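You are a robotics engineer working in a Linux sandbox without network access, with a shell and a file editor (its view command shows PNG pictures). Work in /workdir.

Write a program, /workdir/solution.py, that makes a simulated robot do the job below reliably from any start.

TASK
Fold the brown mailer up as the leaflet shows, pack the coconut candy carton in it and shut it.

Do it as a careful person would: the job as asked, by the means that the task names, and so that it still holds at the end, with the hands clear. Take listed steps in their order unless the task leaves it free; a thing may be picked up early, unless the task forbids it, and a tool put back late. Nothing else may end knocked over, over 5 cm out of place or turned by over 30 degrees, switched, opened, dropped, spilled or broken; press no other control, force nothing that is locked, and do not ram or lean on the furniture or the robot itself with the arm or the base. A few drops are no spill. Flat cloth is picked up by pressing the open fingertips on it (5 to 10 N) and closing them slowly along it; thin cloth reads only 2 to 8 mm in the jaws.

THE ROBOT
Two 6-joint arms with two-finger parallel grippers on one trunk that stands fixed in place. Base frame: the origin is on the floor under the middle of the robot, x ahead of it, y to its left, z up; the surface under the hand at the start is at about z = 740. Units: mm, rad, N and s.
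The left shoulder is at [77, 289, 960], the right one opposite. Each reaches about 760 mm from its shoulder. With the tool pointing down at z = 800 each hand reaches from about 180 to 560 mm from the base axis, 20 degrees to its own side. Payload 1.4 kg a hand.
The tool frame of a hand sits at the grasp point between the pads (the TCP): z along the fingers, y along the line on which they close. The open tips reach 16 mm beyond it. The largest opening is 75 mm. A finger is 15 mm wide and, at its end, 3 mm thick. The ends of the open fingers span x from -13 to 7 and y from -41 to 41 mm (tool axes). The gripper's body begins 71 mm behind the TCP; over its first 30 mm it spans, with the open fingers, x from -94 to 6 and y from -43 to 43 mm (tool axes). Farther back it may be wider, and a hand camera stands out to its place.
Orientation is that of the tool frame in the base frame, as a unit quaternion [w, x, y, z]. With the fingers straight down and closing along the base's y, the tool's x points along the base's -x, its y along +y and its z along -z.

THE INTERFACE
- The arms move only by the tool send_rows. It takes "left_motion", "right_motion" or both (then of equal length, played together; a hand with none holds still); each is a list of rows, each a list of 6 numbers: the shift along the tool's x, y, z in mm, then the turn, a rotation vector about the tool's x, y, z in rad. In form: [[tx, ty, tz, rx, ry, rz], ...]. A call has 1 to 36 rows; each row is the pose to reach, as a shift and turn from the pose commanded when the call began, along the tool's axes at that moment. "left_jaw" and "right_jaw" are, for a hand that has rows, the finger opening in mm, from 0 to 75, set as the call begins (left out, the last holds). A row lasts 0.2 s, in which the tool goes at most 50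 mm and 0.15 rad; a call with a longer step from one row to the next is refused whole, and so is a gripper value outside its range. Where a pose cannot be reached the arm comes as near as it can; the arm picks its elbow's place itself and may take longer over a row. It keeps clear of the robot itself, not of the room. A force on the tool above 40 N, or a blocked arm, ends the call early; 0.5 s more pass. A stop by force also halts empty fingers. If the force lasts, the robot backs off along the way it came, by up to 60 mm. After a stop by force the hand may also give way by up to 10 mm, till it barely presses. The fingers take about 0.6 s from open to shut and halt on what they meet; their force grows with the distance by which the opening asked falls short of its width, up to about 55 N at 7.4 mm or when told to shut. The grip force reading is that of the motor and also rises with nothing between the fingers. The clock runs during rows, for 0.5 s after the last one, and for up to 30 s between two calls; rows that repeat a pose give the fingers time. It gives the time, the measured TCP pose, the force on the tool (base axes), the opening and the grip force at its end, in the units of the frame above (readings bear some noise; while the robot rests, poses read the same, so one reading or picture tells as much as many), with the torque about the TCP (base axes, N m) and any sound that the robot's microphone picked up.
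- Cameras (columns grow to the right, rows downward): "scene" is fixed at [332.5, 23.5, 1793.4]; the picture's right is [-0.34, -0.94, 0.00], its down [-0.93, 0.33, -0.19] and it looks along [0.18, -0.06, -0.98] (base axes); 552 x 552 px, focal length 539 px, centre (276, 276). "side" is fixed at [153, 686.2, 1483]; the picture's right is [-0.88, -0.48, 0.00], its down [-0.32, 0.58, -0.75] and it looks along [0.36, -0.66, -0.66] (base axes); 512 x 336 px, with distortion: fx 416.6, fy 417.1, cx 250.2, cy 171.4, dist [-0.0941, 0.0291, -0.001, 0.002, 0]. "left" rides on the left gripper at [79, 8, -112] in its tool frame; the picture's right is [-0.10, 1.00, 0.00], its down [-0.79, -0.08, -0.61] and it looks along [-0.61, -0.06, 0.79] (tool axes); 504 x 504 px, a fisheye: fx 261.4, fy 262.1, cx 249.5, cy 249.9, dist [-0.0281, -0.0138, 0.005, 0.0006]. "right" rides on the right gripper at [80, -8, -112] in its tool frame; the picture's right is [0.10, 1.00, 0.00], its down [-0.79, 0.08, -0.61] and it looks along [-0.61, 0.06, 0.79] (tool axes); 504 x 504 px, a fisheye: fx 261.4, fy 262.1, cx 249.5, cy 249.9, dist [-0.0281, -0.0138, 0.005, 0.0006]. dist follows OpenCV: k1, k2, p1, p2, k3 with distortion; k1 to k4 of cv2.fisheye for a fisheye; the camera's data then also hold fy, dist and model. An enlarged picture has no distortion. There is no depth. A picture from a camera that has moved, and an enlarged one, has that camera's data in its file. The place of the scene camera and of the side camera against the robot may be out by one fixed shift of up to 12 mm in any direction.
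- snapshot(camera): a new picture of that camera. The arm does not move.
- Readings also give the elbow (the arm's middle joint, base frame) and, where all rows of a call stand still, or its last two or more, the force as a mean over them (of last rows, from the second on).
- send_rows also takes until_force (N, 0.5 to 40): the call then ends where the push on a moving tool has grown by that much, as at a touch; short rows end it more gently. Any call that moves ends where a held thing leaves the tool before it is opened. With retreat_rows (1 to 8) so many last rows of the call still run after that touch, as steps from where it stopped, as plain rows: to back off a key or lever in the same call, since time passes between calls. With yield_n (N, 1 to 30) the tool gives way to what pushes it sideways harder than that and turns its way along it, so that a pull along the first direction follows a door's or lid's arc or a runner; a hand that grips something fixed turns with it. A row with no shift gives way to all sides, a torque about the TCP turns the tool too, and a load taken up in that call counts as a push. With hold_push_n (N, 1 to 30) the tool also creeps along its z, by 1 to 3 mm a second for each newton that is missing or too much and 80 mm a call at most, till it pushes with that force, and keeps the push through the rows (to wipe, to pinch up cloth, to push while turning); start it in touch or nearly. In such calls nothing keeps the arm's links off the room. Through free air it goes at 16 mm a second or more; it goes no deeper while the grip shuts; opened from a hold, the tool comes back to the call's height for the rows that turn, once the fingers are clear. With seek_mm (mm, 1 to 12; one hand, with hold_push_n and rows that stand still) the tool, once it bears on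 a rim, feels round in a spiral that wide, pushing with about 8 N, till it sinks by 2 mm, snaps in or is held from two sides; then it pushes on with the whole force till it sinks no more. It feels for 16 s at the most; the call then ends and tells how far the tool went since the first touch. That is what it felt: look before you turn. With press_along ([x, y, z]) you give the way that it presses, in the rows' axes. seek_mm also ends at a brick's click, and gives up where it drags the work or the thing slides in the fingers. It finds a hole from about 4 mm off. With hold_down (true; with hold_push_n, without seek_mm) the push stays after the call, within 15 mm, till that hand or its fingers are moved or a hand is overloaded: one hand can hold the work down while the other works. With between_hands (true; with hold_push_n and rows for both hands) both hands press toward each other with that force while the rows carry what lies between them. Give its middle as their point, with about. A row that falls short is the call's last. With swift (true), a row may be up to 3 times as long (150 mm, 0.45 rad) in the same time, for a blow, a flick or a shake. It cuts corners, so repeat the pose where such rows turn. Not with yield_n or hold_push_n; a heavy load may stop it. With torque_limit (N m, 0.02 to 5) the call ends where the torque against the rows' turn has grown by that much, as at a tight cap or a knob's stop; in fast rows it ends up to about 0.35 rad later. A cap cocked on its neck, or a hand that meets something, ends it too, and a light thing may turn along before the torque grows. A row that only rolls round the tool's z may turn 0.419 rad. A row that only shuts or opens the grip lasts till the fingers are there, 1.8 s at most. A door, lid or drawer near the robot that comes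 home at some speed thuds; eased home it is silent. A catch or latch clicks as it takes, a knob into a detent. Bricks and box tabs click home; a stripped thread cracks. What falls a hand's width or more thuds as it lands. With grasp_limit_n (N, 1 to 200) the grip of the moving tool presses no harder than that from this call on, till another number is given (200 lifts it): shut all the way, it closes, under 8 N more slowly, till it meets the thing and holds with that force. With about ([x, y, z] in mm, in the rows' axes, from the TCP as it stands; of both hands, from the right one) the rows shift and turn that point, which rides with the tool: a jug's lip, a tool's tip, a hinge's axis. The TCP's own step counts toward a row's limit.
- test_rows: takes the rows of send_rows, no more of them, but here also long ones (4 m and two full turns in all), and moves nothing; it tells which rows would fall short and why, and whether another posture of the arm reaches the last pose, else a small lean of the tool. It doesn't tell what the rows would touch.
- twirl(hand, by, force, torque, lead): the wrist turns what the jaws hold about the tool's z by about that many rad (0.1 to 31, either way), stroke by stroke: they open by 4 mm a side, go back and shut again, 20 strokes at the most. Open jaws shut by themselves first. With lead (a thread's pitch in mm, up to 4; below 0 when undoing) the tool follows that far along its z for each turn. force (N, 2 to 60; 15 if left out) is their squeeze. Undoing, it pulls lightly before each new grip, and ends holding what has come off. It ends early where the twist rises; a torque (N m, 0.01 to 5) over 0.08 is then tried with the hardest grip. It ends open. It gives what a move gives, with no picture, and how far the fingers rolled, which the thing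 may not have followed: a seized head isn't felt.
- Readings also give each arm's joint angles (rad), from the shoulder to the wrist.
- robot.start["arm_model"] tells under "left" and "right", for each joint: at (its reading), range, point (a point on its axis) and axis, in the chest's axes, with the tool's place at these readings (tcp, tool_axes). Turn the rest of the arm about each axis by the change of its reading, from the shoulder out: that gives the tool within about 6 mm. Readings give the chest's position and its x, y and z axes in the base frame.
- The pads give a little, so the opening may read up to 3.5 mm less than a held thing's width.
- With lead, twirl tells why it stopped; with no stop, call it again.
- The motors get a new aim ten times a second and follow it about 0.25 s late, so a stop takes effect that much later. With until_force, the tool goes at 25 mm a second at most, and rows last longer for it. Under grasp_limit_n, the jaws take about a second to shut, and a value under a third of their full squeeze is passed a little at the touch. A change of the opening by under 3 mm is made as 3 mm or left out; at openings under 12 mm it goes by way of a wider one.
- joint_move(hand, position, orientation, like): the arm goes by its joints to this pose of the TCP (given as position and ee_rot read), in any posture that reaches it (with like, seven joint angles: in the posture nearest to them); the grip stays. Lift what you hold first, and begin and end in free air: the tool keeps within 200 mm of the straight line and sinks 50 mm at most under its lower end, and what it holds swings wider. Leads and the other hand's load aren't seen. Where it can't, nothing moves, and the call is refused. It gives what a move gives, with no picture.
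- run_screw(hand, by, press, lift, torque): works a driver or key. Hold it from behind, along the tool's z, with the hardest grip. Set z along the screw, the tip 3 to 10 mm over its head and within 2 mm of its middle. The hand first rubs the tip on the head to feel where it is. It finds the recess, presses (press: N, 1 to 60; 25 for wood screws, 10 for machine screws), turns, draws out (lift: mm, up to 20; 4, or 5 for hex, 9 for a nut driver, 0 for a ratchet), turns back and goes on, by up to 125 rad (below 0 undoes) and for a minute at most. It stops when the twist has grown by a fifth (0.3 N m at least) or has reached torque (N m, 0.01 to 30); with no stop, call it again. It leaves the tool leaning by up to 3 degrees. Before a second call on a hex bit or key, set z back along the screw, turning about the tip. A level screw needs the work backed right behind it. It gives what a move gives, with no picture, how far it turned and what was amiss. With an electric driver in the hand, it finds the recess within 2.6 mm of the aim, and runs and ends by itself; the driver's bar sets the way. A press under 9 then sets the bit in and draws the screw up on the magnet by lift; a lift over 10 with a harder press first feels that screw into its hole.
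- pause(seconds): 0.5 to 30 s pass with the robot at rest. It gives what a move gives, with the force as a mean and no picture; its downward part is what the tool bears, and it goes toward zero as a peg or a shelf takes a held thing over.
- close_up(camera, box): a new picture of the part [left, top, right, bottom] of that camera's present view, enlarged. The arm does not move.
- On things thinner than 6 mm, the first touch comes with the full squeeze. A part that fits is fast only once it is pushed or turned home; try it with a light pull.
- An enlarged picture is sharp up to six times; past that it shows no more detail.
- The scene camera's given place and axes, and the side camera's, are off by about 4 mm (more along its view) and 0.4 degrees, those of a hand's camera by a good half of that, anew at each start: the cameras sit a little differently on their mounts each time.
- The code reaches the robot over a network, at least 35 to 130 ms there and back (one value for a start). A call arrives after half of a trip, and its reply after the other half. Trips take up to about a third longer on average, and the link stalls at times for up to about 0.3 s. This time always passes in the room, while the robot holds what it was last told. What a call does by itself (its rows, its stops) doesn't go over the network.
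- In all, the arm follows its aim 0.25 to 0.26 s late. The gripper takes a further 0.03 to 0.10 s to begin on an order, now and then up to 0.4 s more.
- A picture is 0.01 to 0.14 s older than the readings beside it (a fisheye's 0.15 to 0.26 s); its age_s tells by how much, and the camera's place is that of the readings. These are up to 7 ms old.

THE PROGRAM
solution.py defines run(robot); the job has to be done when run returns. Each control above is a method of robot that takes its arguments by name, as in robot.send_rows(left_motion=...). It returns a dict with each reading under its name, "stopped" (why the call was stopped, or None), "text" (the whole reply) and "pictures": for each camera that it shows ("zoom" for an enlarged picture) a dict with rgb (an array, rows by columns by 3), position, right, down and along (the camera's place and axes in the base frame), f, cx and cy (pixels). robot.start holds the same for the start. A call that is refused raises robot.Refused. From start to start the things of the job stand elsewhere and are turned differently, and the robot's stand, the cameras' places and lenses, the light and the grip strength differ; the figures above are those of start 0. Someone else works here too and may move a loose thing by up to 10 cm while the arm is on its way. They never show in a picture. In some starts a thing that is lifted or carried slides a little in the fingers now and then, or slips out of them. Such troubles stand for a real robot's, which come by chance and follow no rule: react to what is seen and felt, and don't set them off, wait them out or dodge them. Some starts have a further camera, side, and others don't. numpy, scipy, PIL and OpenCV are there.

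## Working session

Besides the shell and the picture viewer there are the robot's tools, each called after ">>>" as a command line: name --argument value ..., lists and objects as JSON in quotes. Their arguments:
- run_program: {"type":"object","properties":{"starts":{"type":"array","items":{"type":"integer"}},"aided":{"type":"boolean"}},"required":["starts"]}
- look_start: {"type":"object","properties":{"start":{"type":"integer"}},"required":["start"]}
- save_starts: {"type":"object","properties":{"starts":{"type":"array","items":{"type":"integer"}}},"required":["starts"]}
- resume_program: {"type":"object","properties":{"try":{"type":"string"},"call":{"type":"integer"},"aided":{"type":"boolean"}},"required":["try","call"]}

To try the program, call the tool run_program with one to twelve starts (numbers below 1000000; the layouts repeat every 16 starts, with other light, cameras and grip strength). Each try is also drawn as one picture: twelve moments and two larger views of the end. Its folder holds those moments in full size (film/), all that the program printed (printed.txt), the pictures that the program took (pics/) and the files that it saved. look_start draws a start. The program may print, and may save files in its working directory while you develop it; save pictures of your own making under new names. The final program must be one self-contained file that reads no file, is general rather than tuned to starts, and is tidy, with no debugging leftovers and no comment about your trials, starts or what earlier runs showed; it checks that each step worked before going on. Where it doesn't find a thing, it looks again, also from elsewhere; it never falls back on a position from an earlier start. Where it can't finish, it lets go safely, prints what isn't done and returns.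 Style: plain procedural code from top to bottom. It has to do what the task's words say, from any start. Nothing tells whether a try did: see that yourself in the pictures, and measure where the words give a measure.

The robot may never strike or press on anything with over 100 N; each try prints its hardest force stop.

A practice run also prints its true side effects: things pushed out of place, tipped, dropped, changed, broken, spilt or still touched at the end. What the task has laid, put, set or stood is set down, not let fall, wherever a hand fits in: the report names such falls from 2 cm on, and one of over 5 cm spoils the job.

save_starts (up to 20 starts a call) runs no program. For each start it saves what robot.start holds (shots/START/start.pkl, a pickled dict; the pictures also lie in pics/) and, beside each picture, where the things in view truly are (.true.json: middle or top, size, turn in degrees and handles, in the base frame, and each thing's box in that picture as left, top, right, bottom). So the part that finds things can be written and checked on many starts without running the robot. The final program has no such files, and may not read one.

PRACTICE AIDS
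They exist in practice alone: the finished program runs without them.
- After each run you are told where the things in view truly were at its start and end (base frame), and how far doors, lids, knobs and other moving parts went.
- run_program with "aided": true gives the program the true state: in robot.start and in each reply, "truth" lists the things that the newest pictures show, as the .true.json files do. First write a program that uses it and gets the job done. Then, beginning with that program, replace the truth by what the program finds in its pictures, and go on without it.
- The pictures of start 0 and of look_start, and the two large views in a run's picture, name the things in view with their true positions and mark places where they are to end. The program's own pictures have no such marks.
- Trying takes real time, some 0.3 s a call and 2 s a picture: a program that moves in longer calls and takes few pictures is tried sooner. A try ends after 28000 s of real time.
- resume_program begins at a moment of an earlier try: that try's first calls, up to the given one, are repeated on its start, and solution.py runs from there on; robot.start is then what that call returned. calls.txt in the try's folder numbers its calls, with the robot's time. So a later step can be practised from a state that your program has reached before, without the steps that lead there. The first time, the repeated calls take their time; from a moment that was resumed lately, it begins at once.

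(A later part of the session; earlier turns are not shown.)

```bash
cd /workdir && cat src/65_walls.py src/70_shut.py src/80_run.py src/90_dev.py
```

```text
# ---------------------------------------------------------------- the leaflet's steps

def loosen_front():
    """Crease the front wall till it stays well off the table."""
    hold = attitude(105, 38, 190)
    glide_both({"right": [on_box((-25, -170, 70), attitude(-90, 15, 180))], "left": [on_box((-25, -5, 40), hold)]}, {"left": 0, "right": 20})
    inspect("right")
    press_on("left", on_box((-25, -5, 4), hold), 23)
    for attempt in range(8):
        inspect("right")
        if S["folds"]["front"] >= 18:
            let_up("left", 50)
            return
        pry_front(*((min(16 + attempt, 19), 21) if S["folds"]["front"] < 1.5 else (7, 51)))
    raise Failed("the front wall would not come up")


def fold_back():
    """Pressing the front wall flat lifts the lid, so that a finger gets under it; the lid then levers the back wall over."""
    low, steep, front = attitude(90, 60, 180), attitude(-90, 15, 180), S["folds"]["front"]

    def on_front(degrees, above=4):
        return on_box(carry(swung("front", degrees), (-25, -101, above)), steep)

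    glide("left", on_box((-25, 310, 70), low), on_box((-25, 310, 22), low))
    glide("right", raised(on_front(front, 20), 30), on_front(front, 20), jaw=0)
    settle("right", 2)
    glide("right", *[on_front(a) for a in np.linspace(front, 0, 4)], (on_front(0), -5 * UP), mm=8)
    note("seesaw", "right")
    glide("left", on_box((-25, 258, 20), low))
    settle("left", 2)
    glide("right", *[on_front(a) for a in np.linspace(0, front, 4)], on_front(front, 30), mm=10)
    hold = on_box((-25, -30, 4), attitude(-90, 46, 180))
    glide("right", raised(hold, 45))
    press_on("right", hold, 20)
    see_mailer("right")
    push_over("left", "back", (-25, 258), lambda a: np.interp(a, [60, 120], [60, 45]), 6, 122, 1)
    glide("left", on_box((-25, 300, 200), low))
    inspect("left", 300, 190)
    back, low = S["folds"]["back"], attitude(90, 65, 180)
    if back < 45:
        raise Failed("the back wall would not come up")
    glide("left", on_box(carry(swung("back", back), (-25, 200, -70)), low), on_box(carry(swung("back", back), (-25, 108, -18)), low), jaw=0)
    settle("left", 2)
    push_over("left", "back", (-25, 108), lambda a: np.interp(a, [80, 148], [65, 25]), back - 8, 148, 1)
    glide("left", on_box((-60, 200, 150), low))
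    inspect("left")


def fold_front():
    hold, low, high = on_box((-32, 12, 4), attitude(180, 8, 180)), attitude(-90, 58, 180), attitude(130, 20, 200)
    let_up("right", 45)
    glide("right", on_box((-25, -140, 60), low))
    inspect("right")
    glide("left", on_box((-130, 140, 185), high), on_box((-130, -12, 185), high), raised(hold, 130), raised(hold, 25), jaw=0)
    press_on("left", hold, 12)
    inspect("right")
    first = S["folds"]["front"] - 12
    glide("right", on_box((-25, -150, 60), low), on_box((-25, -135, 16), low), on_box(carry(swung("front", first), (-25, -107, -3)), low), jaw=0)
    settle("right", 2)
    push_over("right", "front", (-25, -107), lambda a: np.interp(a, [40, 90], [58, 68]), first, 148, 1)
    glide("right", raised(aim("right"), 10), on_box((-25, -150, 90), attitude(-90, 50, 180)))
    let_up("left", 85)
    inspect("right")


def hold_with(hand, y=0):
    """Take the front wall with that hand, and hold the mailer down before the robot with its lid to the far side."""
    if S["holder"] == OTHER[hand]:
        S["robot"].snapshot(camera=OTHER[hand]); note("before letting go", OTHER[hand])
        let_go(OTHER[hand]); note("let go", OTHER[hand])
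        inspect(OTHER[hand])
    if S["holder"] != hand:
        grip_front(hand)
        S["robot"].snapshot(camera=hand); note("grip %.1f" % S["reply"][hand + "_finger_gap"], hand)
    S["holder"] = hand
    move_box(hand, flat_pose(440, y, -90, S["table"]))
    settle(hand, 1.5)
    glide(hand, (aim(hand), -10 * UP))
    inspect(OTHER[hand])


def fold_ears(hand):
    for wall, last in (("back", 155), ("front", 150)):
        for attempt in range(4):
            if S["folds"][f"{hand} {wall} ear"] > 82:
                break
            if attempt == 3:
                raise Failed(f"the {hand} {wall} ear would not stay in")
            fold_ear(hand, wall, last + 3 * attempt)
            inspect(hand)


def stand_side(hand):
    for _ in range(3):
        fold_ears(hand)
        raise_side(hand)
        inspect(hand)
        if S["folds"][hand + " outer"] > 35:
            return
    raise Failed(f"the {hand} side wall would not come up")


def lock_side(hand):
    for _ in range(3):
        if S["folds"]["back"] < 83:
            stand_lid(hand)
            inspect(hand)
        roll_side(hand)
        inspect(hand)
        if S["folds"][hand + " inner"] > 75 and S["folds"][hand + " outer"] > 80:
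            seat_side(hand)
            inspect(hand)
            return
    raise Failed(f"the {hand} inner wall would not lock")


def set_wing(hand):
    for _ in range(3):
        hold_with(OTHER[hand])
        fold_wing(hand)
        inspect(hand)
        if S["folds"][hand + " wing"] > 85:
            return
    raise Failed(f"the {hand} wing would not stay folded")


# ---------------------------------------------------------------- the lid

def fold_tuck():
    z = -heading(48)

    def station(lid, tuck, out=0, force=0):
        T = panel_poses(S["box"], dict(S["folds"], lid=lid, tuck=tuck))["tuck"]
        pull = box_push(force * swung("lid", lid)[:3, 2])
        return T @ frame((50, 255, BOARD / 2) - out * z, np.array([heading(-42), UP, z]).T), pull

    lid, tuck = S["folds"]["lid"], S["folds"]["tuck"]
    glide("right", station(lid, tuck + 20, 90), station(lid, tuck, 50), jaw=50)
    settle("right", 2)
    glide("right", station(lid, tuck), mm=15)
    settle("right", 1.5)
    glide("right", *[station(lid, tuck)] * 4, jaw=0)
    note("gripped %.1f" % S["reply"]["right_finger_gap"], "right")
    work("right", *[station(-60 * s ** 1.6, 148 * s, 0, -4 * s) for s in np.linspace(0, 1, 22)[1:]])
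    note("folded", "right")
    rest(4)
    note("held", "right")
    work("right", *[station(a, 83 - a, 0, 0) for a in np.linspace(-60, 0, 8)[1:]], station(8, 72, 0, 2))
    note("back", "right")
    rest(1)
    glide("right", station(-5, 84))
    glide("right", *[station(-5, 84)] * 3, station(-5, 80, 60), jaw=30)


def fold_wing(hand):
    """Sweep the wing round with the front finger till the rear one is behind the lid, then pinch the wing onto the lid."""
    R = sided(hand, -12, 72, -12)

    def station(lid, x, y, fx=0, fy=0, gap=66):
        """The front finger's tip that far from the wing's crease, outward and backward."""
        p = carry(swung("lid", lid), on_side(hand, 82 + x, 170, BOARD / 2 - y))
        return on_box(p + R[:, 1] * np.sign(R[1, 1]) * gap / 2, R), box_push(on_side(hand, fx, fy, 0))

    lid, wing = S["folds"]["lid"], S["folds"][hand + " wing"]
    arc = [station(a, 32 * np.cos(u) + 3 * np.sin(u), 5 * np.cos(u) - 30 * np.sin(u), -f * np.sin(u), -f * np.cos(u))
           for u, f, a in zip(np.radians([0, 15, 30, 45, 60, 75, 90]), [0, 4, 5, 5, 5, 4.5, 4], [lid, 3, 5, 5, 4, 1, -4])]
    if wing < 55:
        glide(hand, raised(station(lid, 110, 10)[0], 30), station(lid, 75, 22), station(lid, 33, 20), jaw=66)
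    else:
        glide(hand, raised(station(lid, 110, -20)[0], 30), station(lid, 40, -26), jaw=66)
        arc = [station(lid, 18, -26), station(lid, 3, -26, -3)]
    settle(hand, 2)
    work(hand, *arc)
    note("half", hand)
    work(hand, station(-10, -8, -25, -4, 0.5), station(-15, -18, -21, -4, 1.5), station(-17, -28, -18, -3.5, 2))
    note("round", hand)
    glide(hand, *[station(-12, -30, -17, -3.5, 1, 32)] * 3, jaw=32)
    note("narrow", hand)
    glide(hand, *[station(-10, -31, -8, -3, 0, 9)] * 4, jaw=9)
    note("pinched %.1f %.1f" % (S["reply"][hand + "_finger_gap"], S["reply"][hand + "_grip_force"]), hand)
    rest(2.5)
    T = station(-10, -31, -8, gap=9)[0]
    glide(hand, T, T, T, shifted(T, hand, 30, -15, 10), shifted(T, hand, 100, -25, 30), jaw=75)


def hold_side(hand):
    def station(z, force=0):
        return on_box(on_side(hand, 86, -10, z), sided(hand, 0, 50, 0)), -force * UP

    glide(hand, shifted(station(90)[0], hand, 50, -10, 15), station(75), jaw=56)
    settle(hand, 1.2)
    glide(hand, station(65), station(65, 22), mm=4)


def shut_lid():
    def station(lid, along, pitch, gap=36, off=0, inward=0, closing=0):
        """The rear finger's tip lies on the lid, that far along it; the front one bears on the tuck."""
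        T = swung("lid", lid)
        R = about("x", pitch) @ attitude(0, np.interp(lid, [0, 50], [48, 25]), 0)
        return on_box(carry(T, (5, 117 + along, -off)) - R[:, 1] * np.sign(R[1, 1]) * gap / 2, R), box_push(closing * T[:3, 2] - inward * T[:3, 1])

    lid = S["folds"]["lid"]
    glide("right", shifted(station(lid, 160, 5, 46, 5)[0], "right", 120, -30, 0), station(lid, 160, 5, 46, 5), station(lid, 142, 5, 46, 5), jaw=46)
    settle("right", 1.5)
    work("right", station(lid, 120, 3, 46, 5), station(lid, 108, 3, 46, 3, 4), station(lid, 99, 3, 46, 2, 4.5), mm=5)
    note("engaged", "right")
    glide("right", *[station(lid + 3, 99, 5, 38, 0, 4.5)] * 2, jaw=38)
    note("narrow", "right")
    for part in ([12, 20, 30], [40, 50], [57, 63], [67, 71]):
        work("right", *[station(a, 99 - 0.17 * a, 0.72 * a, 36, 0, 4.5, 1.5) for a in part], mm=15)
        note("lid %d" % part[-1], "right")
    work("right", station(72, 87, 38, 36, 0, 2, 4), station(73, 87, 24, 36, 0, 0, 5), station(74, 87, 10, 36, 0, 0, 5))
    note("rolled", "right")
    T = aim("left")
    glide("left", T, shifted(T, "left", 25, 0, 15), shifted(T, "left", 90, 0, 60))
    glide("right", station(78, 78, 8, 56, 0, 0, 6), station(90, 78, 5, 56, 0, 0, 7), station(90, 78, 5, 56, 0, 0, 14), jaw=56, mm=8)
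    note("pressed", "right")
    rest(4)
    T = aim("right")
    glide("right", T, raised(T, 70))


def stage(k, name):
    if S.get("stage", 0) >= k:
        return False
    if k > 1:
        checkpoint("s%d" % (k - 1))
    if k > STOP:
        raise Failed("stopped")
    S["stage"] = k
    log("## " + name)
    return True


def job():
    if stage(1, "calibrate"):
        for hand in HANDS:
            jump(hand, aside(hand))
        calibrate(6); set_gauge()
    if stage(2, "park"):
        S["carton"] = park_carton()
    if stage(3, "place"):
        place_blank()
    if stage(4, "calibrate"):
        calibrate(10); set_gauge()
    if stage(5, "loosen"):
        loosen_front()
    if stage(6, "back"):
        fold_back()
    if stage(7, "front"):
        fold_front()
    if stage(8, "ears"):
        S["holder"] = None
        for hand in HANDS:
            hold_with(hand)
            fold_ears(OTHER[hand])
    if stage(9, "raise"):
        stand_side("left")
        hold_with("left")
        stand_side("right")
    if stage(10, "lock"):
        lock_side("right")
        hold_with("right")
        lock_side("left")
    if stage(11, "pack"):
        let_go("right")
        S["holder"] = None
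        inspect("right")
        pack_carton(S["carton"])
        inspect("right")
    if stage(12, "tuck"):
        hold_with("left")
        fold_tuck()
        inspect("right")
    if stage(13, "wings"):
        set_wing("right")
        set_wing("left")
    if stage(14, "shut"):
        hold_with("right", -35)
        let_go("right")
        inspect("right")
        hold_side("left")
        inspect("right")
        checkpoint("held")
        shut_lid()
        inspect("right")
        inspect("left")


def run(robot):
    begin(robot, RESUME)
    try:
        job()
    except Failed as why:
        print("not done:", why); log("FAILED", why)
    except robot.Refused as why:
        print("refused:", why); log("REFUSED", why)
    log("end", S["robot"].n, S["reply"]["time"], TRUE.get("carton"), TRUE["folds"])


import pickle, time
np.set_printoptions(suppress=True, precision=1, linewidth=170)
NAMES={'front wall':'front','back wall':'back','lid':'lid','tuck flap':'tuck','lid tuck':'tuck'}
for _h in HANDS: NAMES.update({_h+' front ear':_h+' front ear',_h+' back ear':_h+' back ear',_h+' outer wall':_h+' outer',_h+' wall top':_h+' top',_h+' inner wall':_h+' inner',_h+' lid wing':_h+' wing'})
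TRUE={'folds':{}}
class Counting:
    def __init__(s,robot,n=0): s.r=robot; s.n=n; s.start=robot.start; s.Refused=robot.Refused; s.read(robot.start)
    def read(s,r):
        for t in r.get('truth',[]):
            if 'now' in t and t['name'].startswith('brown mailer'):
                k=t['name'][13:]; TRUE['folds'][NAMES.get(k,'tuck' if 'tuck' in k else k)]=t['now']
            elif t['name']=='brown mailer': TRUE['box']=t
            elif t['name']=='coconut candy carton': TRUE['carton']=t
    def __getattr__(s,k):
        def f(**a):
            s.n+=1; r=getattr(s.r,k)(**a); s.read(r)
            w=[l for l in r['text'].split('\n') if 'sound' in l.lower() or 'click' in l or 'thud' in l]
            if w: log('   HEARD',s.n,w)
            return r
        return f
def begin(robot,state=None):
    if state:
        d,t,n,st=pickle.load(open(state,'rb')); S.update(d); TRUE.update(t); S['robot']=Counting(robot,n); S['robot'].start=st; S['reply']=robot.start; return
    S.update(robot=Counting(robot), reply=robot.start, arm={h: make_arm(robot.start, h) for h in HANDS}, sent={}, aim={}, lead={}, trim={}, push={h:NO_PUSH for h in HANDS},
        table=740.0, scene=np.eye(4), blanks=[], views={h:[] for h in HANDS}, tips={}, folds=dict.fromkeys(PANELS,0.0))
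    for h in HANDS: take_stock(h,angles(h))
def checkpoint(name):
    pickle.dump(({k:v for k,v in S.items() if k not in('robot','fit')},TRUE,S['robot'].n,S['robot'].start),open(name+'.pkl','wb')); log('== %s call %d t %.0f'%(name,S['robot'].n,S['reply']['time']))
def tool(z, x):
    z = np.array(z, float); z /= np.linalg.norm(z); x = np.array(x, float); x -= z * (x @ z); x /= np.linalg.norm(x)
    return np.array([x, np.cross(z, x), z]).T
def at(p, R, y=0):
    return S["box"] @ frame(p, R) @ frame((0, -y, 0))
def true_box():
    t = TRUE['box']; return TRUE.get('gauge',np.eye(4))@flat_pose(t["centre"][0], t["centre"][1], t["yaw"], 740)
SEEN={}
def note(tag,*rest):
    if len(rest)!=1 or rest[0] not in HANDS: log(tag,*rest); return
    h=rest[0]; t=TRUE.get('box'); ch={k:round(v) for k,v in TRUE['folds'].items() if abs(v-SEEN.get(k,0))>0.9}; SEEN.update(ch)
    short=lambda k:k.replace('right ','R').replace('left ','L').replace('front ear','fe').replace('back ear','be')
    b='%d,%d,%d %d'%(*t['centre'],t['yaw'])+(' tilt %d'%t['tilt'] if t['tilt'] else '') if t else ''
    if b==SEEN.get('box'): b=''
    else: SEEN['box']=b
    log(tag,h[0],'%.0f,%.0f,%.1f'%tuple(tip_on_box(h)),'F%.0f,%.0f,%.0f'%tuple(np.array(S["reply"][h+"_wrist_force"])@S["box"][:3,:3]),' '.join(f'{short(k)}={v}' for k,v in ch.items()),b)
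def zoom(p=(0, 0, 30), mm=180, cam="scene"):
    c = S["robot"].start["pictures"][cam]
    P = carry(S["box"], p); u, v = project(c, camera_pose(c), P); r = mm * c["f"] / np.linalg.norm(P - c["position"])
    H, W = c["rgb"].shape[:2]
    return S["robot"].close_up(camera=cam, box=[int(max(0, u - r)), int(max(0, v - r)), int(min(W, u + r)), int(min(H, v + r))])["pictures"]["zoom"]
def lean(az,t):
    a,t=np.radians(az),np.radians(t);return np.array((-np.cos(a)*np.sin(t),-np.sin(a)*np.sin(t),-np.cos(t)))
def log(*a):
    with open('log.txt','a') as f: print(*a,file=f)
def set_gauge():
    if 'box' in TRUE:
        TRUE.pop('gauge',None); TRUE['gauge']=S['box']@inverse(true_box()); log('gauge',(S['box']-TRUE['gauge']@inverse(TRUE['gauge'])@inverse(TRUE['gauge'])@S['box'])[:3,3],round(yaw_of(TRUE['gauge']),1))
def see_mailer(*hands):
    import sys
    pics={h:look(h) for h in hands}; pics['scene']=look_closer(carry(S['box'],(0,50,30)),290); S['robot'].snapshot(camera='scene')
    f=sys._getframe(1); names=[]
    while f and f.f_code.co_name!='run': names.append(f.f_code.co_name); f=f.f_back
    pickle.dump(dict(pics=pics,box=S['box'],folds=dict(S['folds']),true_box=true_box(),true_folds=dict(TRUE['folds']),tilt=TRUE['box']['tilt'],names=names,carton=TRUE.get('carton'),table=S['table']),open('look%03d.pkl'%S['robot'].n,'wb'))
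    S['box']=true_box(); S['folds']={**S['folds'],**TRUE['folds']}; note('look%d %s'%(S['robot'].n,names[-1] if names else ''),hands[0])
```

```bash
cd /workdir && cat src/25_blank.py src/30_see.py src/35_find.py
```

```text
# ---------------------------------------------------------------- the mailer's shape
# The mailer's frame: origin on the table under the middle of its floor, x to its right, y toward the lid, z up.
# A panel is its parent, a point on its crease, the way it points from there, and its outline in the flat blank.

BOARD = 3.0
HALF_OUTLINE = [
    (0, -105.3), (5.3, -106.8), (9.2, -110.7), (10.6, -116), (89.5, -116), (91, -114), (119, -112.3), (143.7, -98.5),
    (143.7, -66), (139.5, -61.8), (139.5, -60), (150.7, -60), (151, -56), (212.2, -52.8), (212.2, -43), (215.3, -40),
    (215.3, -21), (212.2, -18.5), (212.2, 18.5), (215.3, 21), (215.3, 40), (212.2, 43), (212.2, 52.8), (151, 56),
    (150.7, 60), (139.5, 60), (139.5, 61.8), (143.7, 66), (143.7, 98.5), (119, 112.3), (91, 114), (89, 117), (89, 120),
    (96.5, 124), (104.5, 130.5), (114, 142), (126, 161), (130, 167.5), (130, 205.7), (82.5, 223.3), (82, 230), (77, 231),
    (77, 259), (75.5, 267), (70.5, 275), (63.5, 279.5), (55.5, 281.3), (0, 281.3)]


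def whole(half):
    return np.array(half + [(-x, y) for x, y in half[::-1] if x], float)


def make_panels():
    ear = [(89.9, 61.8), (139.5, 61.8), (143.7, 66), (143.7, 98.5), (119, 112.3), (89.9, 114)]
    panels = {"floor": (None, (0, 0), (0, 1), whole([(93.2, -59), (93.2, 59)])),
              "front": ("floor", (0, -59), (0, -1), whole(HALF_OUTLINE[:4] + [(89.9, -116), (89.9, -59)])),
              "back": ("floor", (0, 59), (0, 1), whole([(89.9, 59), (89.9, 117)])),
              "lid": ("back", (0, 117), (0, 1), whole([(82, 117), (82, 231.5)])),
              "tuck": ("lid", (0, 231.5), (0, 1), whole([(77, 231.5)] + HALF_OUTLINE[-6:-1]))}
    for hand in HANDS:
        for name, parent, x, outline in (
                ("front ear", "front", 89.9, [(x, -y) for x, y in ear[::-1]]), ("back ear", "back", 89.9, ear),
                ("outer", "floor", 93.2, [(93.2, -59.5), (151.4, -60), (151.4, 60), (93.2, 59.5)]),
                ("top", hand + " outer", 151.4, [(151.4, -56), (158.2, -55.6), (158.2, 55.6), (151.4, 56)]),
                ("inner", hand + " top", 158.2, [(158.2, -55.6)] + HALF_OUTLINE[13:23] + [(158.2, 55.6)]),
                ("wing", "lid", 82, [(82, 119)] + HALF_OUTLINE[32:39] + [(82, 223.3)])):
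            s = -SIDE[hand]
            panels[hand + " " + name] = (parent, (s * x, 0), (s, 0), (np.array(outline) * (s, 1))[::s])
    return panels


OUTLINE = whole(HALF_OUTLINE)
PANELS = make_panels()


def panel_poses(box, folds):
    """For each panel, what takes it from the flat blank to its place, given the creases' angles in degrees."""
    poses = {}
    for name, (parent, (x, y), (u, v), _) in PANELS.items():
        R, hinge = turn(np.radians(folds.get(name, 0)) * np.array([v, -u, 0])), np.array([x, y, BOARD / 2])
        poses[name] = poses[parent] @ frame(hinge - R @ hinge, R) if parent else box
    return poses


def along_edges(polygon, step):
    """Points along a polygon's longer edges, with the edges' directions."""
    points, ways = [], []
    for a, b in zip(polygon, np.roll(polygon, -1, 0)):
        length = np.linalg.norm(b - a)
        if length >= 7:
            way = (b - a) / length
            for s in np.linspace(2, length - 2, max(1, int((length - 3) / step)) + 2)[1:-1]:
                points.append(a + way * s)
                ways.append(way)
    return np.array(points), np.array(ways)


# ---------------------------------------------------------------- pictures

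def camera_pose(picture):
    axes = np.array([picture["right"], picture["down"], picture["along"]]).T
    return frame(picture["position"], Rotation.from_matrix(axes).as_matrix())


def project(picture, T, points):
    """Pixels (column, row) of points, for a camera at pose T."""
    d = (points - T[:3, 3]) @ T[:3, :3]
    if picture.get("model") == "fisheye":
        r = np.hypot(d[..., 0], d[..., 1]) + 1e-9
        a, k = np.arctan2(r, d[..., 2]), picture["dist"]
        s = a * (1 + a ** 2 * (k[0] + a ** 2 * (k[1] + a ** 2 * (k[2] + a ** 2 * k[3])))) / r
        x, y = d[..., 0] * s, d[..., 1] * s
    else:
        z = np.maximum(d[..., 2], 1e-3)
        x, y = d[..., 0] / z, d[..., 1] / z
        if picture.get("model") == "radial":
            k1, k2, p1, p2, k3 = picture["dist"]
            r2 = np.minimum(x * x + y * y, 2.0)
            s = 1 + r2 * (k1 + r2 * (k2 + r2 * k3))
            x, y = x * s + 2 * p1 * x * y + p2 * (r2 + 2 * x * x), y * s + p1 * (r2 + 2 * y * y) + 2 * p2 * x * y
    return np.stack([picture["cx"] + picture["f"] * x, picture["cy"] + picture.get("fy", picture["f"]) * y], -1) - 0.5


HAND_BALLS = np.array([(x, y, -96, 33) for x in (-70, -18) for y in (-20, 20)] + [(-44, 0, z, 40) for z in (-135, -170, -205)])
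FINGER_BALLS = np.array([(0, 2, -4, 8), (-4, 3, -14, 12), (-11, 4, -27, 17), (-22, 5, -44, 24), (-35, 6, -62, 30)])
CAMERA_BALLS = np.array([(80, 0, -128, 24), (55, 0, -142, 14), (30, 0, -153, 14), (5, 0, -164, 14)])


def arm_balls(hand, T, own):
    """Balls (x, y, z, radius) that cover a hand at T; unless its own camera asks, also the arm and that camera."""
    fingers = FINGER_BALLS + (0, S["reply"][hand + "_finger_gap"] / 2, 0, 0)
    balls = np.vstack([HAND_BALLS, fingers, fingers * (1, -1, 1, 1)] + [CAMERA_BALLS] * (not own))
    balls = np.c_[carry(T, balls[:, :3]), balls[:, 3]]
    if own:
        return balls
    joints = chain(S["arm"][hand], angles(hand))[1]
    return np.vstack([balls] + [np.c_[np.linspace(joints[i], joints[i + 1], n), np.full(n, 48)] for i, n in ((1, 8), (2, 8), (3, 3))])


def behind_arms(picture, points):
    """Which points the robot hides from the picture's camera."""
    eye = picture["pose"][:3, 3]
    far = np.linalg.norm(points - eye, axis=-1)
    rays, hidden = (points - eye) / far[..., None], np.zeros(far.shape, bool)
    for ball in picture["balls"]:
        along = rays @ (ball[:3] - eye)
        hidden |= (along > 0) & (along < far + ball[3]) & (np.sum((ball[:3] - eye) ** 2) - along ** 2 < ball[3] ** 2)
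    return hidden


def camera_of(hand):
    arm = S["arm"][hand]
    return tip_pose(arm, angles(hand) - PLAY * S["lead"][hand]) @ arm["camera"]


def placed(picture, camera):
    """The picture with its camera's true pose, and with where the arms were."""
    pose = camera_of(camera) if camera in HANDS else S["scene"] @ camera_pose(picture)
    return dict(picture, pose=pose, balls=np.vstack([arm_balls(h, tip(h), h == camera) for h in HANDS]))


def look(camera):
    if camera in HANDS:
        rest()
    return placed(S["robot"].snapshot(camera=camera)["pictures"][camera], camera)


def look_closer(p, mm):
    """The scene camera's enlarged picture of what lies within so many mm of a point; None where that is out of its view."""
    whole = S["robot"].start["pictures"]["scene"]
    pose, size = S["scene"] @ camera_pose(whole), np.array(whole["rgb"].shape[1::-1])
    middle, half = project(whole, pose, p), mm * whole["f"] / np.linalg.norm(p - pose[:3, 3])
    low, high = np.clip(middle - half, 0, size), np.clip(middle + half, 0, size)
    if (high - low).min() < half / 2:
        return None
    return placed(S["robot"].close_up(camera="scene", box=[int(v) for v in (*low, *high)])["pictures"]["zoom"], "scene")


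def sample(image, pixels):
    return ndimage.map_coordinates(image, [pixels[..., 1], pixels[..., 0]], order=1, mode="nearest")


def redness(picture):
    """Above zero on brown board, below on the green table."""
    rgb = cv2.GaussianBlur(picture["rgb"].astype(np.float32), (0, 0), 0.6)
    return (rgb[..., 0] - rgb[..., 1]) / (rgb.sum(-1) + 30)


def find_edges(picture, red, T, points, outward, reach):
    """Search across projected edges for the step from board to table. Gives where found, the normals, and which."""
    pixels = project(picture, T, points)
    way = project(picture, T, points + np.cross([0, 0, 1], outward)) - pixels
    normal = np.stack([way[:, 1], -way[:, 0]], 1) / (np.linalg.norm(way, axis=1)[:, None] + 1e-9)
    normal *= np.sign(np.sum(normal * (project(picture, T, points + outward) - pixels), 1))[:, None]
    steps = np.arange(-reach - 3, reach + 3.01, 0.5)
    v = sample(red, pixels[:, None] + normal[:, None] * steps[None, :, None])
    drop = v[:, 2:-6] - v[:, 6:-2]
    best = np.where((v[:, :-8] > 0.02) & (v[:, 8:] < -0.03), drop, 0)
    i, k = np.arange(len(v)), best.argmax(1)
    inside = ((pixels > 3) & (pixels < np.array(red.shape[::-1]) - 4)).all(1)
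    found = (best[i, k] > 0.05) & inside & (k > 0) & (k < best.shape[1] - 1)
    k = np.clip(k, 1, best.shape[1] - 2)
    a, b, c = drop[i, k - 1], drop[i, k], drop[i, k + 1]
    at = steps[4:-4][k] + 0.5 * np.clip(0.5 * (a - c) / np.minimum(a - 2 * b + c, -1e-9), -1, 1)
    return pixels + normal * (at[:, None] - 0.33), normal, found


def nudged(T, x):
    return frame(T[:3, 3] + x[:3], turn(x[3:] / 200) @ T[:3, :3])


def fit_camera(picture, T, reaches, trust=0.005):
    """The camera's pose in the frame of the flat blank, from a guess T, and how firmly the picture fixes it."""
    flat, ways = along_edges(OUTLINE, 4)
    outward = np.c_[ways[:, 1], -ways[:, 0], np.zeros(len(ways))]
    points = np.c_[flat, np.full(len(flat), BOARD / 2)] + 0.45 * outward
    red, x = redness(picture), np.zeros(6)
    for reach in reaches:
        seen, normal, found = find_edges(picture, red, nudged(T, x), points, outward, reach)

        def misses(v):
            across = np.sum((project(picture, nudged(T, v), points[found]) - seen[found]) * normal[found], 1)
            return np.r_[across, v * (0.1 if reach > 10 else trust)]

        fit = least_squares(misses, x, loss="cauchy", f_scale=max(0.5, reach / 5))
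        x = fit.x
    good = int(np.sum(np.abs(fit.fun[:-6]) < 0.7))
    if good < 50 or good < 0.75 * found.sum():
        return None
    spread = 0.6 ** 2 * np.linalg.inv(fit.jac.T @ fit.jac) + np.diag([0.35, 0.35, 0.35, 0.3, 0.3, 0.3]) ** 2
    return nudged(T, x), np.linalg.cholesky(np.linalg.inv(spread)).T


FINGERTIPS = np.array([[5.0, -39, 0], [5.0, 39, 0]])


def find_fingertips(pictures, camera):
    """The pixels of the open fingers' tips, which stand dark against whatever the hand has looked at."""
    bright = np.max([cv2.GaussianBlur(p["rgb"].max(-1).astype(np.float32), (0, 0), 0.5) for p in pictures], 0)
    out = []
    for u, v in project(pictures[0], camera, FINGERTIPS):
        du, dv = np.meshgrid(np.arange(-12, 12, 0.25), np.arange(-12, 14, 0.25))
        patch = sample(bright, np.stack([u + du, v + dv], -1))
        dark = patch < (np.percentile(patch, 3) + np.median(patch[:12])) / 2
        top = int(np.argmax(dark.sum(1) >= 6))
        out.append((u + du[top:top + 8][dark[top:top + 8]].mean(), v + dv[top, 0]))
    return np.array(out)


# ---------------------------------------------------------------- finding the blank, the table's edge and the carton

CARTON = np.array([110.0, 52.0, 32.0])


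def from_above(picture, image, middle, half, mm, z):
    """What the picture shows of a level plane, as a square map whose rows follow x; NaN where it shows nothing."""
    steps = np.arange(-half, half + 0.1, mm)
    grid = np.stack(np.broadcast_arrays(middle[0] + steps[:, None], middle[1] + steps, z), -1)
    pixels = project(picture, picture["pose"], grid).astype(np.float32)
    shown = cv2.remap(image, pixels[..., 0], pixels[..., 1], cv2.INTER_LINEAR, borderValue=np.nan)
    return np.where(behind_arms(picture, grid), np.float32(np.nan), shown)


def stencil(polygon, yaw, mm):
    """A polygon, turned, as a map with the origin in its middle."""
    half = int(np.linalg.norm(polygon, axis=1).max() / mm) + 6
    corners = (polygon @ about("z", yaw)[:2, :2].T / mm + half) * 4 + 1.5
    fine = cv2.fillPoly(np.zeros((8 * half + 4,) * 2, np.float32), [np.round(corners[:, ::-1]).astype(np.int32)], 1)
    return cv2.resize(fine, None, fx=0.25, fy=0.25, interpolation=cv2.INTER_AREA)


def spread(image, weights):
    return cv2.filter2D(image, -1, weights / weights.sum(), borderType=cv2.BORDER_CONSTANT)


def best_place(scores, yaws, middle, half, mm):
    k, i, j = np.unravel_index(np.argmax(scores), np.shape(scores))
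    return flat_pose(middle[0] - half + i * mm, middle[1] - half + j * mm, yaws[k], S["table"]), scores[k][i, j]


def find_blank(picture):
    """The flat blank's rough pose: board inside its outline, table all round it."""
    middle, half, mm, yaws = (470, 80), 550, 5, np.arange(-180, 180, 4)
    lit = picture["rgb"].max(-1) > 50
    board = np.nan_to_num(from_above(picture, np.clip(15 * redness(picture), -1, 1) * lit, middle, half, mm, S["table"]))
    scores = []
    for yaw in yaws:
        inside = stencil(OUTLINE - (0, 70), yaw, mm)
        scores.append(spread(board, inside) - spread(board, cv2.dilate(inside, np.ones((7, 7))) - inside))
    T, score = best_place(scores, yaws, middle, half, mm)
    return T @ frame((0, -70, 0)) if score > 0.7 else None


def find_table_edge(picture):
    """The x at which the green table begins."""
    green = from_above(picture, redness(picture), (400, 0), 400, 4, S["table"]) < -0.04
    width = cv2.morphologyEx(green.astype(np.uint8), cv2.MORPH_OPEN, np.ones((5, 5))).sum(1)
    return 4.0 * np.argmax(width >= 15)


def edge_maps(picture):
    """For twelve directions, how clearly an edge runs that way at each pixel (0 to 1): sharp, and widened for a rough search."""
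    if "edges" not in picture:
        image = cv2.GaussianBlur(np.log(picture["rgb"].astype(np.float32) + 15), (0, 0), 0.8)
        gx, gy = (cv2.Sobel(image, -1, *d, scale=1 / 8) for d in ((1, 0), (0, 1)))
        xx, xy, yy = (cv2.GaussianBlur((a * b).sum(-1), (0, 0), 0.6) for a, b in ((gx, gx), (gx, gy), (gy, gy)))
        sharp = []
        for c, s, _ in (heading(15 * k) for k in range(12)):
            across, along = (np.sqrt(np.abs(v)) for v in (xx * s * s - 2 * xy * c * s + yy * c * c, xx * c * c + 2 * xy * c * s + yy * s * s))
            sharp.append(across / (across + along + 0.07))
        picture["edges"] = np.array([sharp, [cv2.GaussianBlur(cv2.dilate(m, np.ones((3, 3))), (0, 0), 1.5) for m in sharp]])
    return picture["edges"]


def edge_votes(picture, points, ways, rough=False):
    """How well the picture bears out an edge at each point: above zero for, below against, zero where it is out of view."""
    maps = edge_maps(picture)[int(rough)]
    pixels = project(picture, picture["pose"], points)
    way = project(picture, picture["pose"], points + ways) - pixels
    k = np.round(np.arctan2(way[..., 1], way[..., 0]) * 12 / np.pi).astype(int) % 12
    u, v = np.moveaxis(np.round(pixels).astype(int), -1, 0)
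    inside = (u >= 0) & (v >= 0) & (u < maps.shape[2]) & (v < maps.shape[1])
    return (maps[k, v * inside, u * inside] - 0.25) * inside * np.minimum(1, 2 * np.linalg.norm(way, axis=-1))


def slide_edges(T, views, mm, step, degrees, rough=False):
    """Shift and turn the pose T till its edges fit best. A view is a picture with the edges that show in it, in T's frame."""
    shifts = np.arange(-mm, mm + 0.01, step)
    shifts = np.stack(np.meshgrid(shifts, shifts, 0), -1).reshape(-1, 1, 3)
    found = []
    for angle in degrees:
        turned = T @ frame(R=about("z", angle))
        votes = sum(edge_votes(picture, carry(turned, points) + shifts, ways @ turned[:3, :3].T, rough).sum(1) for picture, points, ways in views)
        found.append((votes.max(), angle, frame(turned[:3, 3] + shifts[votes.argmax(), 0], turned[:3, :3])))
    votes, _, T = max(found)
    return T, votes / max(1, sum(len(points) for _, points, _ in views))


def carton_view(picture, T):
    """The carton's edges that show in the picture."""
    eye, points, ways = carry(inverse(T), picture["pose"][:3, 3]), [], []
    middle = CARTON * UP / 2
    for axis in range(3):
        for a, b in ((-1, -1), (-1, 1), (1, -1), (1, 1)):
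            corner = np.roll((0, a, b), axis)
            if np.any(corner * (eye - middle - corner * CARTON / 2) > 0):
                for s in np.arange(3 - CARTON[axis] / 2, CARTON[axis] / 2 - 2, 5):
                    points.append(middle + corner * CARTON / 2 + s * np.eye(3)[axis])
                    ways.append(np.eye(3)[axis])
    shown = ~behind_arms(picture, carry(T, points))
    return picture, np.array(points)[shown], np.array(ways)[shown]


def fit_carton(picture, T):
    for mm, step, degrees, rough in ((30, 3, range(-12, 13, 4), True), (4, 1, range(-4, 5), False)):
        T, votes = slide_edges(T, [carton_view(picture, T)], mm, step, degrees, rough)
    return T, votes


def find_carton(picture, middle, half):
    """Look for a rectangle like the carton's top that is brighter than what lies beyond each side, then fit its edges."""
    mm, yaws, (a, b), scores = 3, np.arange(0, 180, 6), CARTON[:2] / 2, []
    image = np.where(picture["rgb"].max(-1) > 20, np.log(picture["rgb"].min(-1).astype(np.float32) + 20), np.float32(np.nan))
    bright = from_above(picture, image, middle, half, mm, S["table"] + CARTON[2])
    seen, bright = np.isfinite(bright).astype(np.float32), np.nan_to_num(bright)
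    too_far = np.abs(middle[0] + np.arange(-half, half + 0.1, mm)[:, None] - 490) > 290

    def mean(yaw, x0, x1, y0, y1):
        weights = stencil(np.array([(x0, y0), (x1, y0), (x1, y1), (x0, y1)]), yaw, mm)
        share = spread(seen, weights)
        return np.where(share > 0.4, spread(bright, weights) / (share + 1e-3), np.nan)

    for yaw in yaws:
        face = mean(yaw, -a, a, -b, b)
        steps = [face - mean(yaw, *strip) for s in (-1, 1) for strip in ((s * a, s * (a + 15), -b, b), (-a, a, s * b, s * (b + 15)))]
        scores.append(np.nan_to_num(np.min(steps, 0) + np.mean(steps, 0) - 3 * np.maximum(0, np.log(150) - face)) * ~too_far)
    T, score = best_place(scores, yaws, middle, half, mm)
    T, votes = fit_carton(picture, T)
    note("carton score %.2f %.2f" % (score, votes))
    return T if score > 0.4 and votes > 0.23 else None
```

```bash
cd /workdir && cat src/40_calib.py src/50_carton.py; cat dev.py ov.py sub.py
```

```text
# ---------------------------------------------------------------- calibration of the arms

ERRORS = np.r_[np.full(6, np.radians(2.0)), np.radians([0.1, 0.15, 0.3]), 3, 3, 3, np.radians([0.7, 0.7, 0.3]),
               3, 2, 3, np.radians([0.5, 0.5, 1.0]), 2, 2, 2, np.radians([0.25, 0.25, 0.25])]
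PLAY = np.radians(0.14)


def with_errors(arm, x):
    """The arm as it would be with these errors of its joints, its foot, its hand and its camera's mount."""
    e, foot = x * ERRORS, frame(arm["point"][0])
    return dict(arm, offset=e[:6], sag=e[6:9], foot=foot @ frame(e[9:12], turn(e[12:15])) @ inverse(foot),
                tip=arm["tip"] @ frame(e[15:18], turn(e[18:21])), camera=arm["camera"] @ frame(e[21:24], turn(e[24:27])))


def fit_arms():
    """Fit both arms' errors, and each place where the blank has lain, to the hand cameras' views of it."""
    plain = {h: make_arm(S["robot"].start, h) for h in HANDS}
    n = len(ERRORS)

    def blank_at(x, k):
        own = x[2 * n + 1 + 3 * k:]
        return S["blanks"][k] @ flat_pose(15 * own[0], 15 * own[1], 4 * own[2], 2 * x[2 * n])

    def misses_of(hand, x):
        arm, out = with_errors(plain[hand], x[:n] if hand == "left" else x[n:2 * n]), []
        blanks = [inverse(blank_at(x, k)) for k in range(len(S["blanks"]))]
        for k, q, T, weight in S["views"][hand]:
            C = blanks[k] @ tip_pose(arm, q) @ arm["camera"]
            out.append(weight @ np.r_[C[:3, 3] - T[:3, 3], 200 * unturn(C[:3, :3] @ T[:3, :3].T)])
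        picture, pixels = S["tips"][hand]
        out.append((project(picture, arm["camera"], FINGERTIPS) - pixels).ravel() / 0.5)
        return np.concatenate(out)

    fit = least_squares(lambda x: np.concatenate([misses_of(h, x) for h in HANDS] + [x]),
                        np.zeros(2 * n + 1 + 3 * len(S["blanks"])), loss="soft_l1", f_scale=2.5, max_nfev=15)
    for i, hand in enumerate(HANDS):
        S["arm"][hand] = with_errors(plain[hand], fit.x[i * n:(i + 1) * n])
    S["box"] = blank_at(fit.x, len(S["blanks"]) - 1)
    S["table"] = S["box"][2, 3]
    note("calibrated %.2f" % np.sqrt(np.mean(fit.fun ** 2)), [len(v) for v in S["views"].values()], S["box"][:3, 3], round(yaw_of(S["box"]), 1), fit.x[:2 * n])
    return np.median(np.abs(fit.fun)) < 1.5


def viewpoints(hand, count):
    """A tour of postures, as varied as those of the work, from which the hand's camera sees much of the blank."""
    chance, found, picture = np.random.default_rng(len(S["blanks"])), [], S["robot"].start["pictures"][hand]
    outline = carry(S["box"], np.insert(along_edges(OUTLINE, 20)[0], 2, BOARD, 1))
    for _ in range(3000):
        p = chance.uniform((290, -90, 75), (min(S["edge"] + 290, 530), 270, 150)) * (1, SIDE[hand], 1) + S["table"] * UP
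        toward = toward_shoulder(hand, p)
        T = frame(p, attitude(toward + chance.uniform(-75, 75), chance.uniform(0, 60), toward + chance.uniform(-105, 105)))
        view = {"pose": T @ S["arm"][hand]["camera"], "balls": arm_balls(hand, T, True)}
        seen = (np.abs(project(picture, view["pose"], outline) - 250) < 240).all(1) & ~behind_arms(view, outline)
        q = posture(hand, T) if seen.mean() > 0.45 else None
        found += [] if q is None else [q]
        if len(found) == 4 * count:
            break
    chosen, tour = [S["aim"][hand]], [S["aim"][hand]]
    for _ in range(min(count, len(found))):
        chosen.append(max(found, key=lambda q: min(np.linalg.norm(q - c) for c in chosen)))
    while len(tour) < len(chosen):
        tour.append(min((q for q in chosen if not any(q is t for t in tour)), key=lambda q: np.abs(q - tour[-1]).max()))
    return tour[1:]


def view_blank(hand, count):
    """Look at the flat blank from that many postures, and keep where the camera was in each."""
    pictures, views = [], []
    swing(hand, S["aim"][hand], jaw=75)
    for q in viewpoints(hand, count):
        swing(hand, q)
        pictures.append(look(hand))
        fitted = fit_camera(pictures[-1], inverse(S["box"]) @ pictures[-1]["pose"], (30, 20, 12, 6, 3, 3))
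        if fitted:
            views.append((len(S["blanks"]), angles(hand) - PLAY * S["lead"][hand], *fitted))
    swing(hand, aside(hand))
    S["tips"][hand] = pictures[0], find_fingertips(pictures, S["arm"][hand]["camera"])
    return views


def survey():
    """Find the flat blank with the scene camera; gives that camera's picture of it, and its pose against the blank."""
    for _ in range(3):
        picture = look("scene")
        S["box"] = find_blank(picture)
        if S["box"] is not None:
            close = look_closer(carry(S["box"], BLANK_MIDDLE), 270)
            fitted = fit_camera(close, inverse(S["box"]) @ close["pose"], (20, 12, 6, 3, 3), 0.05)
            if fitted:
                S.setdefault("edge", find_table_edge(picture))
                return close, fitted[0]
        rest(2)
    raise Failed("the flat mailer was not found")


def calibrate(count):
    """Learn the errors of the arms and of the scene camera from the flat blank, which has to lie still meanwhile."""
    for hand in HANDS:
        swing(hand, aside(hand))
    after = survey()[1]
    for _ in range(3):
        before, blank = after, S["box"]
        views = {h: view_blank(h, count) for h in HANDS}
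        picture, after = survey()
        corners = np.insert(OUTLINE, 2, 0, 1)
        moved = np.abs(project(picture, after, corners) - project(picture, before, corners)).max()
        note("moved %.1f" % moved)
        if moved > 4 or min(len(v) for v in views.values()) < count / 2:
            continue
        S["blanks"].append(blank)
        for hand in HANDS:
            S["views"][hand] += views[hand]
        if fit_arms():
            S["scene"] = S["box"] @ after @ inverse(camera_pose(picture))
            return
    raise Failed("the arms could not be calibrated")


# ---------------------------------------------------------------- the carton

CARTON_WEIGHT = 1.5 * UP


def search_carton():
    """Find the carton anywhere on the table: with the scene camera, else with the hands' cameras from high up."""
    carton = find_carton(look("scene"), (480, -80), 430)
    for hand, x, y in (("right", 380, -330), ("right", 400, -120), ("right", 520, -150), ("left", 500, 120), ("left", 380, 250)):
        if carton is not None:
            break
        swing(hand, posture(hand, easy_pose(hand, np.array([x, y, S["table"] + 270]), 30, 0)))
        carton = find_carton(look(hand), (480, -80), 430)
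        swing(hand, aside(hand))
    if carton is None:
        raise Failed("the carton was not found")
    return carton


def grasp_of(carton, leans):
    """The fingertips' pose against the carton for a grip across it that the right hand can reach, or None."""
    for lean in leans:
        for skew in (0, 12, -12):
            for end in sorted((0, 180), key=lambda e: abs(wrap(yaw_of(carton) + e - 180))):
                grasp = flat_pose(0, 0, end, 0) @ frame((0, 0, 15), attitude(skew, lean, skew))
                if all(posture("right", raised(carton @ grasp, z)) is not None for z in (0, 90)):
                    return end, lean, grasp
    return None


def drag_carton(carton):
    """Draw a carton that lies too far off toward the right shoulder, with the fingertips pressed on its top."""
    way = heading(toward_shoulder("right", carton[:3, 3]))
    spot = (25 * np.sign(way @ carton[:3, 0]), 0, CARTON[2])
    for elbow, hand, lean in [(e, h, a) for e in (55, 45, 35) for h in HANDS[::-1] for a in (35, 45, 55, 62)]:
        p = carry(carton, spot)
        if all(posture(hand, easy_pose(hand, p + z * UP, lean, 90), elbow) is not None for z in (0, 35)):
            swing(hand, posture(hand, easy_pose(hand, p + 60 * way + 110 * UP, lean, 90), 20), jaw=75)
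            seen = find_carton(look(hand), carton[:2, 3], 190)
            note("drag", elbow, hand, lean, carton[:3, 3], None if seen is None else seen[:3, 3])
            if seen is not None and apart(seen, carton)[0] < 20:
                p += seen[:3, 3] - carton[:3, 3]
                T, end = easy_pose(hand, p, lean, 90), easy_pose(hand, p + 100 * way, lean, 90)
                glide(hand, raised(T, 35), jaw=0)
                press_on(hand, T, 7)
                note("pressed", tip(hand)[:3, 3] - p, S["reply"][hand + "_wrist_force"])
                glide(hand, (T, 4 * way - 7 * UP), (end, 4 * way - 7 * UP), end, raised(end, 130), mm=8)
            swing(hand, aside(hand))
            return
    raise Failed("the carton lies out of reach")


def holds_carton():
    return CARTON[1] - 6 < S["reply"]["right_finger_gap"] < CARTON[1] + 4


def release_carton(jaw=75):
    T = aim("right")
    glide("right", T, T, T, jaw=jaw, grasp_limit_n=200)
    glide("right", raised(T, 90), mm=20)


def pick_carton(carton, leans):
    """Grip the carton, which was last seen at that pose. Gives its pose and the fingertips' pose against it."""
    for _ in range(8):
        chosen = grasp_of(carton, leans)
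        if chosen is None:
            drag_carton(carton)
            carton = search_carton()
            continue
        end, lean, grasp = chosen
        swing("right", posture("right", raised(carton @ grasp, 90)), jaw=75)
        settle("right", 2)
        seen = find_carton(look("right"), carton[:2, 3], 190)
        note("carton", None if seen is None else seen[:3, 3], carry(TRUE["gauge"], TRUE["carton"]["centre"]) if "carton" in TRUE else "")
        if seen is None:
            swing("right", aside("right"))
            carton = search_carton()
            continue
        seen = seen @ flat_pose(0, 0, 180 * (seen[:3, 0] @ carton[:3, 0] < 0), 0)
        moved, carton = apart(seen, carton), seen
        if moved[0] > 15 or moved[1] > 0.15:
            continue
        T = carton @ grasp
        glide("right", raised(T, 35))
        settle("right", 1.5)
        glide("right", T, mm=12)
        settle("right", 2)
        glide("right", *[T] * 6, jaw=0, grasp_limit_n=10)
        note("gripped %.1f" % S["reply"]["right_finger_gap"], "right")
        if holds_carton():
            skewed = flat_pose(0, 0, end, 0) @ frame((0, 0, 15), attitude(0, lean, 0))
            return T @ inverse(skewed), skewed
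        release_carton()
    raise Failed("the carton could not be picked up")


def carry_carton(*poses):
    """Carry the carton through these fingertip poses; tells whether it is still in the fingers."""
    glide("right", *[(T, CARTON_WEIGHT) for T in poses], mm=20, degrees=5)
    return holds_carton()


def park_carton():
    """Put the carton down at the right, out of the way of the folding."""
    spot = flat_pose(np.clip(S["edge"] + 110, 350, 445), -430, 0, S["table"])
    carton = search_carton()
    for _ in range(4):
        carton, grasp = pick_carton(carton, (0, 15, 30, 40, 48))
        goal = spot @ frame((0, 0, 15), about("z", 180 - yaw_of(grasp)) @ grasp[:3, :3])
        start = aim("right")
        via = frame((min(start[0, 3], goal[0, 3] + 60), start[1, 3], goal[2, 3]), blend(start, goal, 0.4)[:3, :3])
        if carry_carton(raised(start, 18), raised(via, 18), raised(goal, 18)):
            glide("right", raised(goal, -2), mm=5)
            release_carton()
            swing("right", aside("right"))
            return spot
        release_carton()
        swing("right", aside("right"))
        carton = search_carton()
    raise Failed("the carton keeps slipping out of the fingers")


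def pack_carton(carton):
    for _ in range(4):
        carton, grasp = pick_carton(carton, (33, 20, 42))
        start, level = aim("right"), about("z", -yaw_of(grasp)) @ grasp[:3, :3]

        def goal():
            return S["box"] @ frame((0, 2, 6), about("x", 7)) @ frame((0, 0, 15), level)

        wide = shifted(goal(), "right", 250, -30, 0)
        if carry_carton(raised(start, 15), frame((start[0, 3], start[1, 3] + 60, start[2, 3] + 15), blend(start, wide, 0.3)[:3, :3]), raised(wide, 12)):
            see_mailer("left")
            if carry_carton(shifted(goal(), "right", 200, -20, 72), shifted(goal(), "right", 60, -15, 72), raised(goal(), 68)):
                settle("right", 2)
                carry_carton(raised(goal(), 10))
                settle("right", 2)
                glide("right", raised(goal(), -2), mm=5)
                release_carton(63)
                glide("right", shifted(goal(), "right", 100, -30, 110))
                stand_by("right")
                return
        release_carton()
        swing("right", aside("right"))
        carton = search_carton()
    raise Failed("the carton keeps slipping out of the fingers")
import glob,json,pickle
from PIL import Image
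for _f in sorted(glob.glob('/workdir/src/*.py')): exec(compile(open(_f).read(),_f,'exec'))
def start(i): return pickle.load(open(f'/workdir/shots/{i}/start.pkl','rb'))
def loadpic(p):
    c=json.load(open(p+'.json')); c['rgb']=np.array(Image.open(p+'.png').convert('RGB'))
    for k in ('position','right','down','along'): c[k]=np.array(c[k])
    return c
def sheet(ims,n,path='/workdir/v/a.png',size=None):
    if size: ims=[cv2.resize(i,(size,size*i.shape[0]//i.shape[1]),interpolation=cv2.INTER_AREA) for i in ims]
    h=max(i.shape[0] for i in ims);w=max(i.shape[1] for i in ims)
    W=np.zeros((h*((len(ims)+n-1)//n),w*n,3),np.uint8)
    for k,i in enumerate(ims): W[k//n*h:k//n*h+i.shape[0],k%n*w:k%n*w+i.shape[1]]=i
    Image.fromarray(W).save(path)
from dev import *
import sys
def overlay(p,box,folds,col=(255,255,0),im=None):
    im=p['rgb'].copy() if im is None else im
    for n,P in panel_poses(box,folds).items():
        o=PANELS[n][3]; o=np.concatenate([np.linspace(u,v,int(np.linalg.norm(v-u)/6)+2) for u,v in zip(o,np.roll(o,-1,0))]); W=carry(P,np.c_[o,np.full(len(o),1.5)])
        for u,v in project(p,p['pose'],W[~behind_arms(p,W)]).round().astype(int):
            if 0<=v<im.shape[0] and 0<=u<im.shape[1]: im[v,u]=col
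    return im
if __name__=='__main__':
    ims=[]
    for n in sys.argv[2:]:
        d=pickle.load(open(f'runs/{sys.argv[1]}/look{int(n):03d}.pkl','rb'))
        for k,p in d['pics'].items(): ims.append(overlay(p,d['true_box'],d['true_folds']))
    sheet(ims,4,size=460)
def sub(f,a,b):
    f='/workdir/src/'+f; s=open(f).read(); assert s.count(a)==1,(f,s.count(a),a); open(f,'w').write(s.replace(a,b))
```

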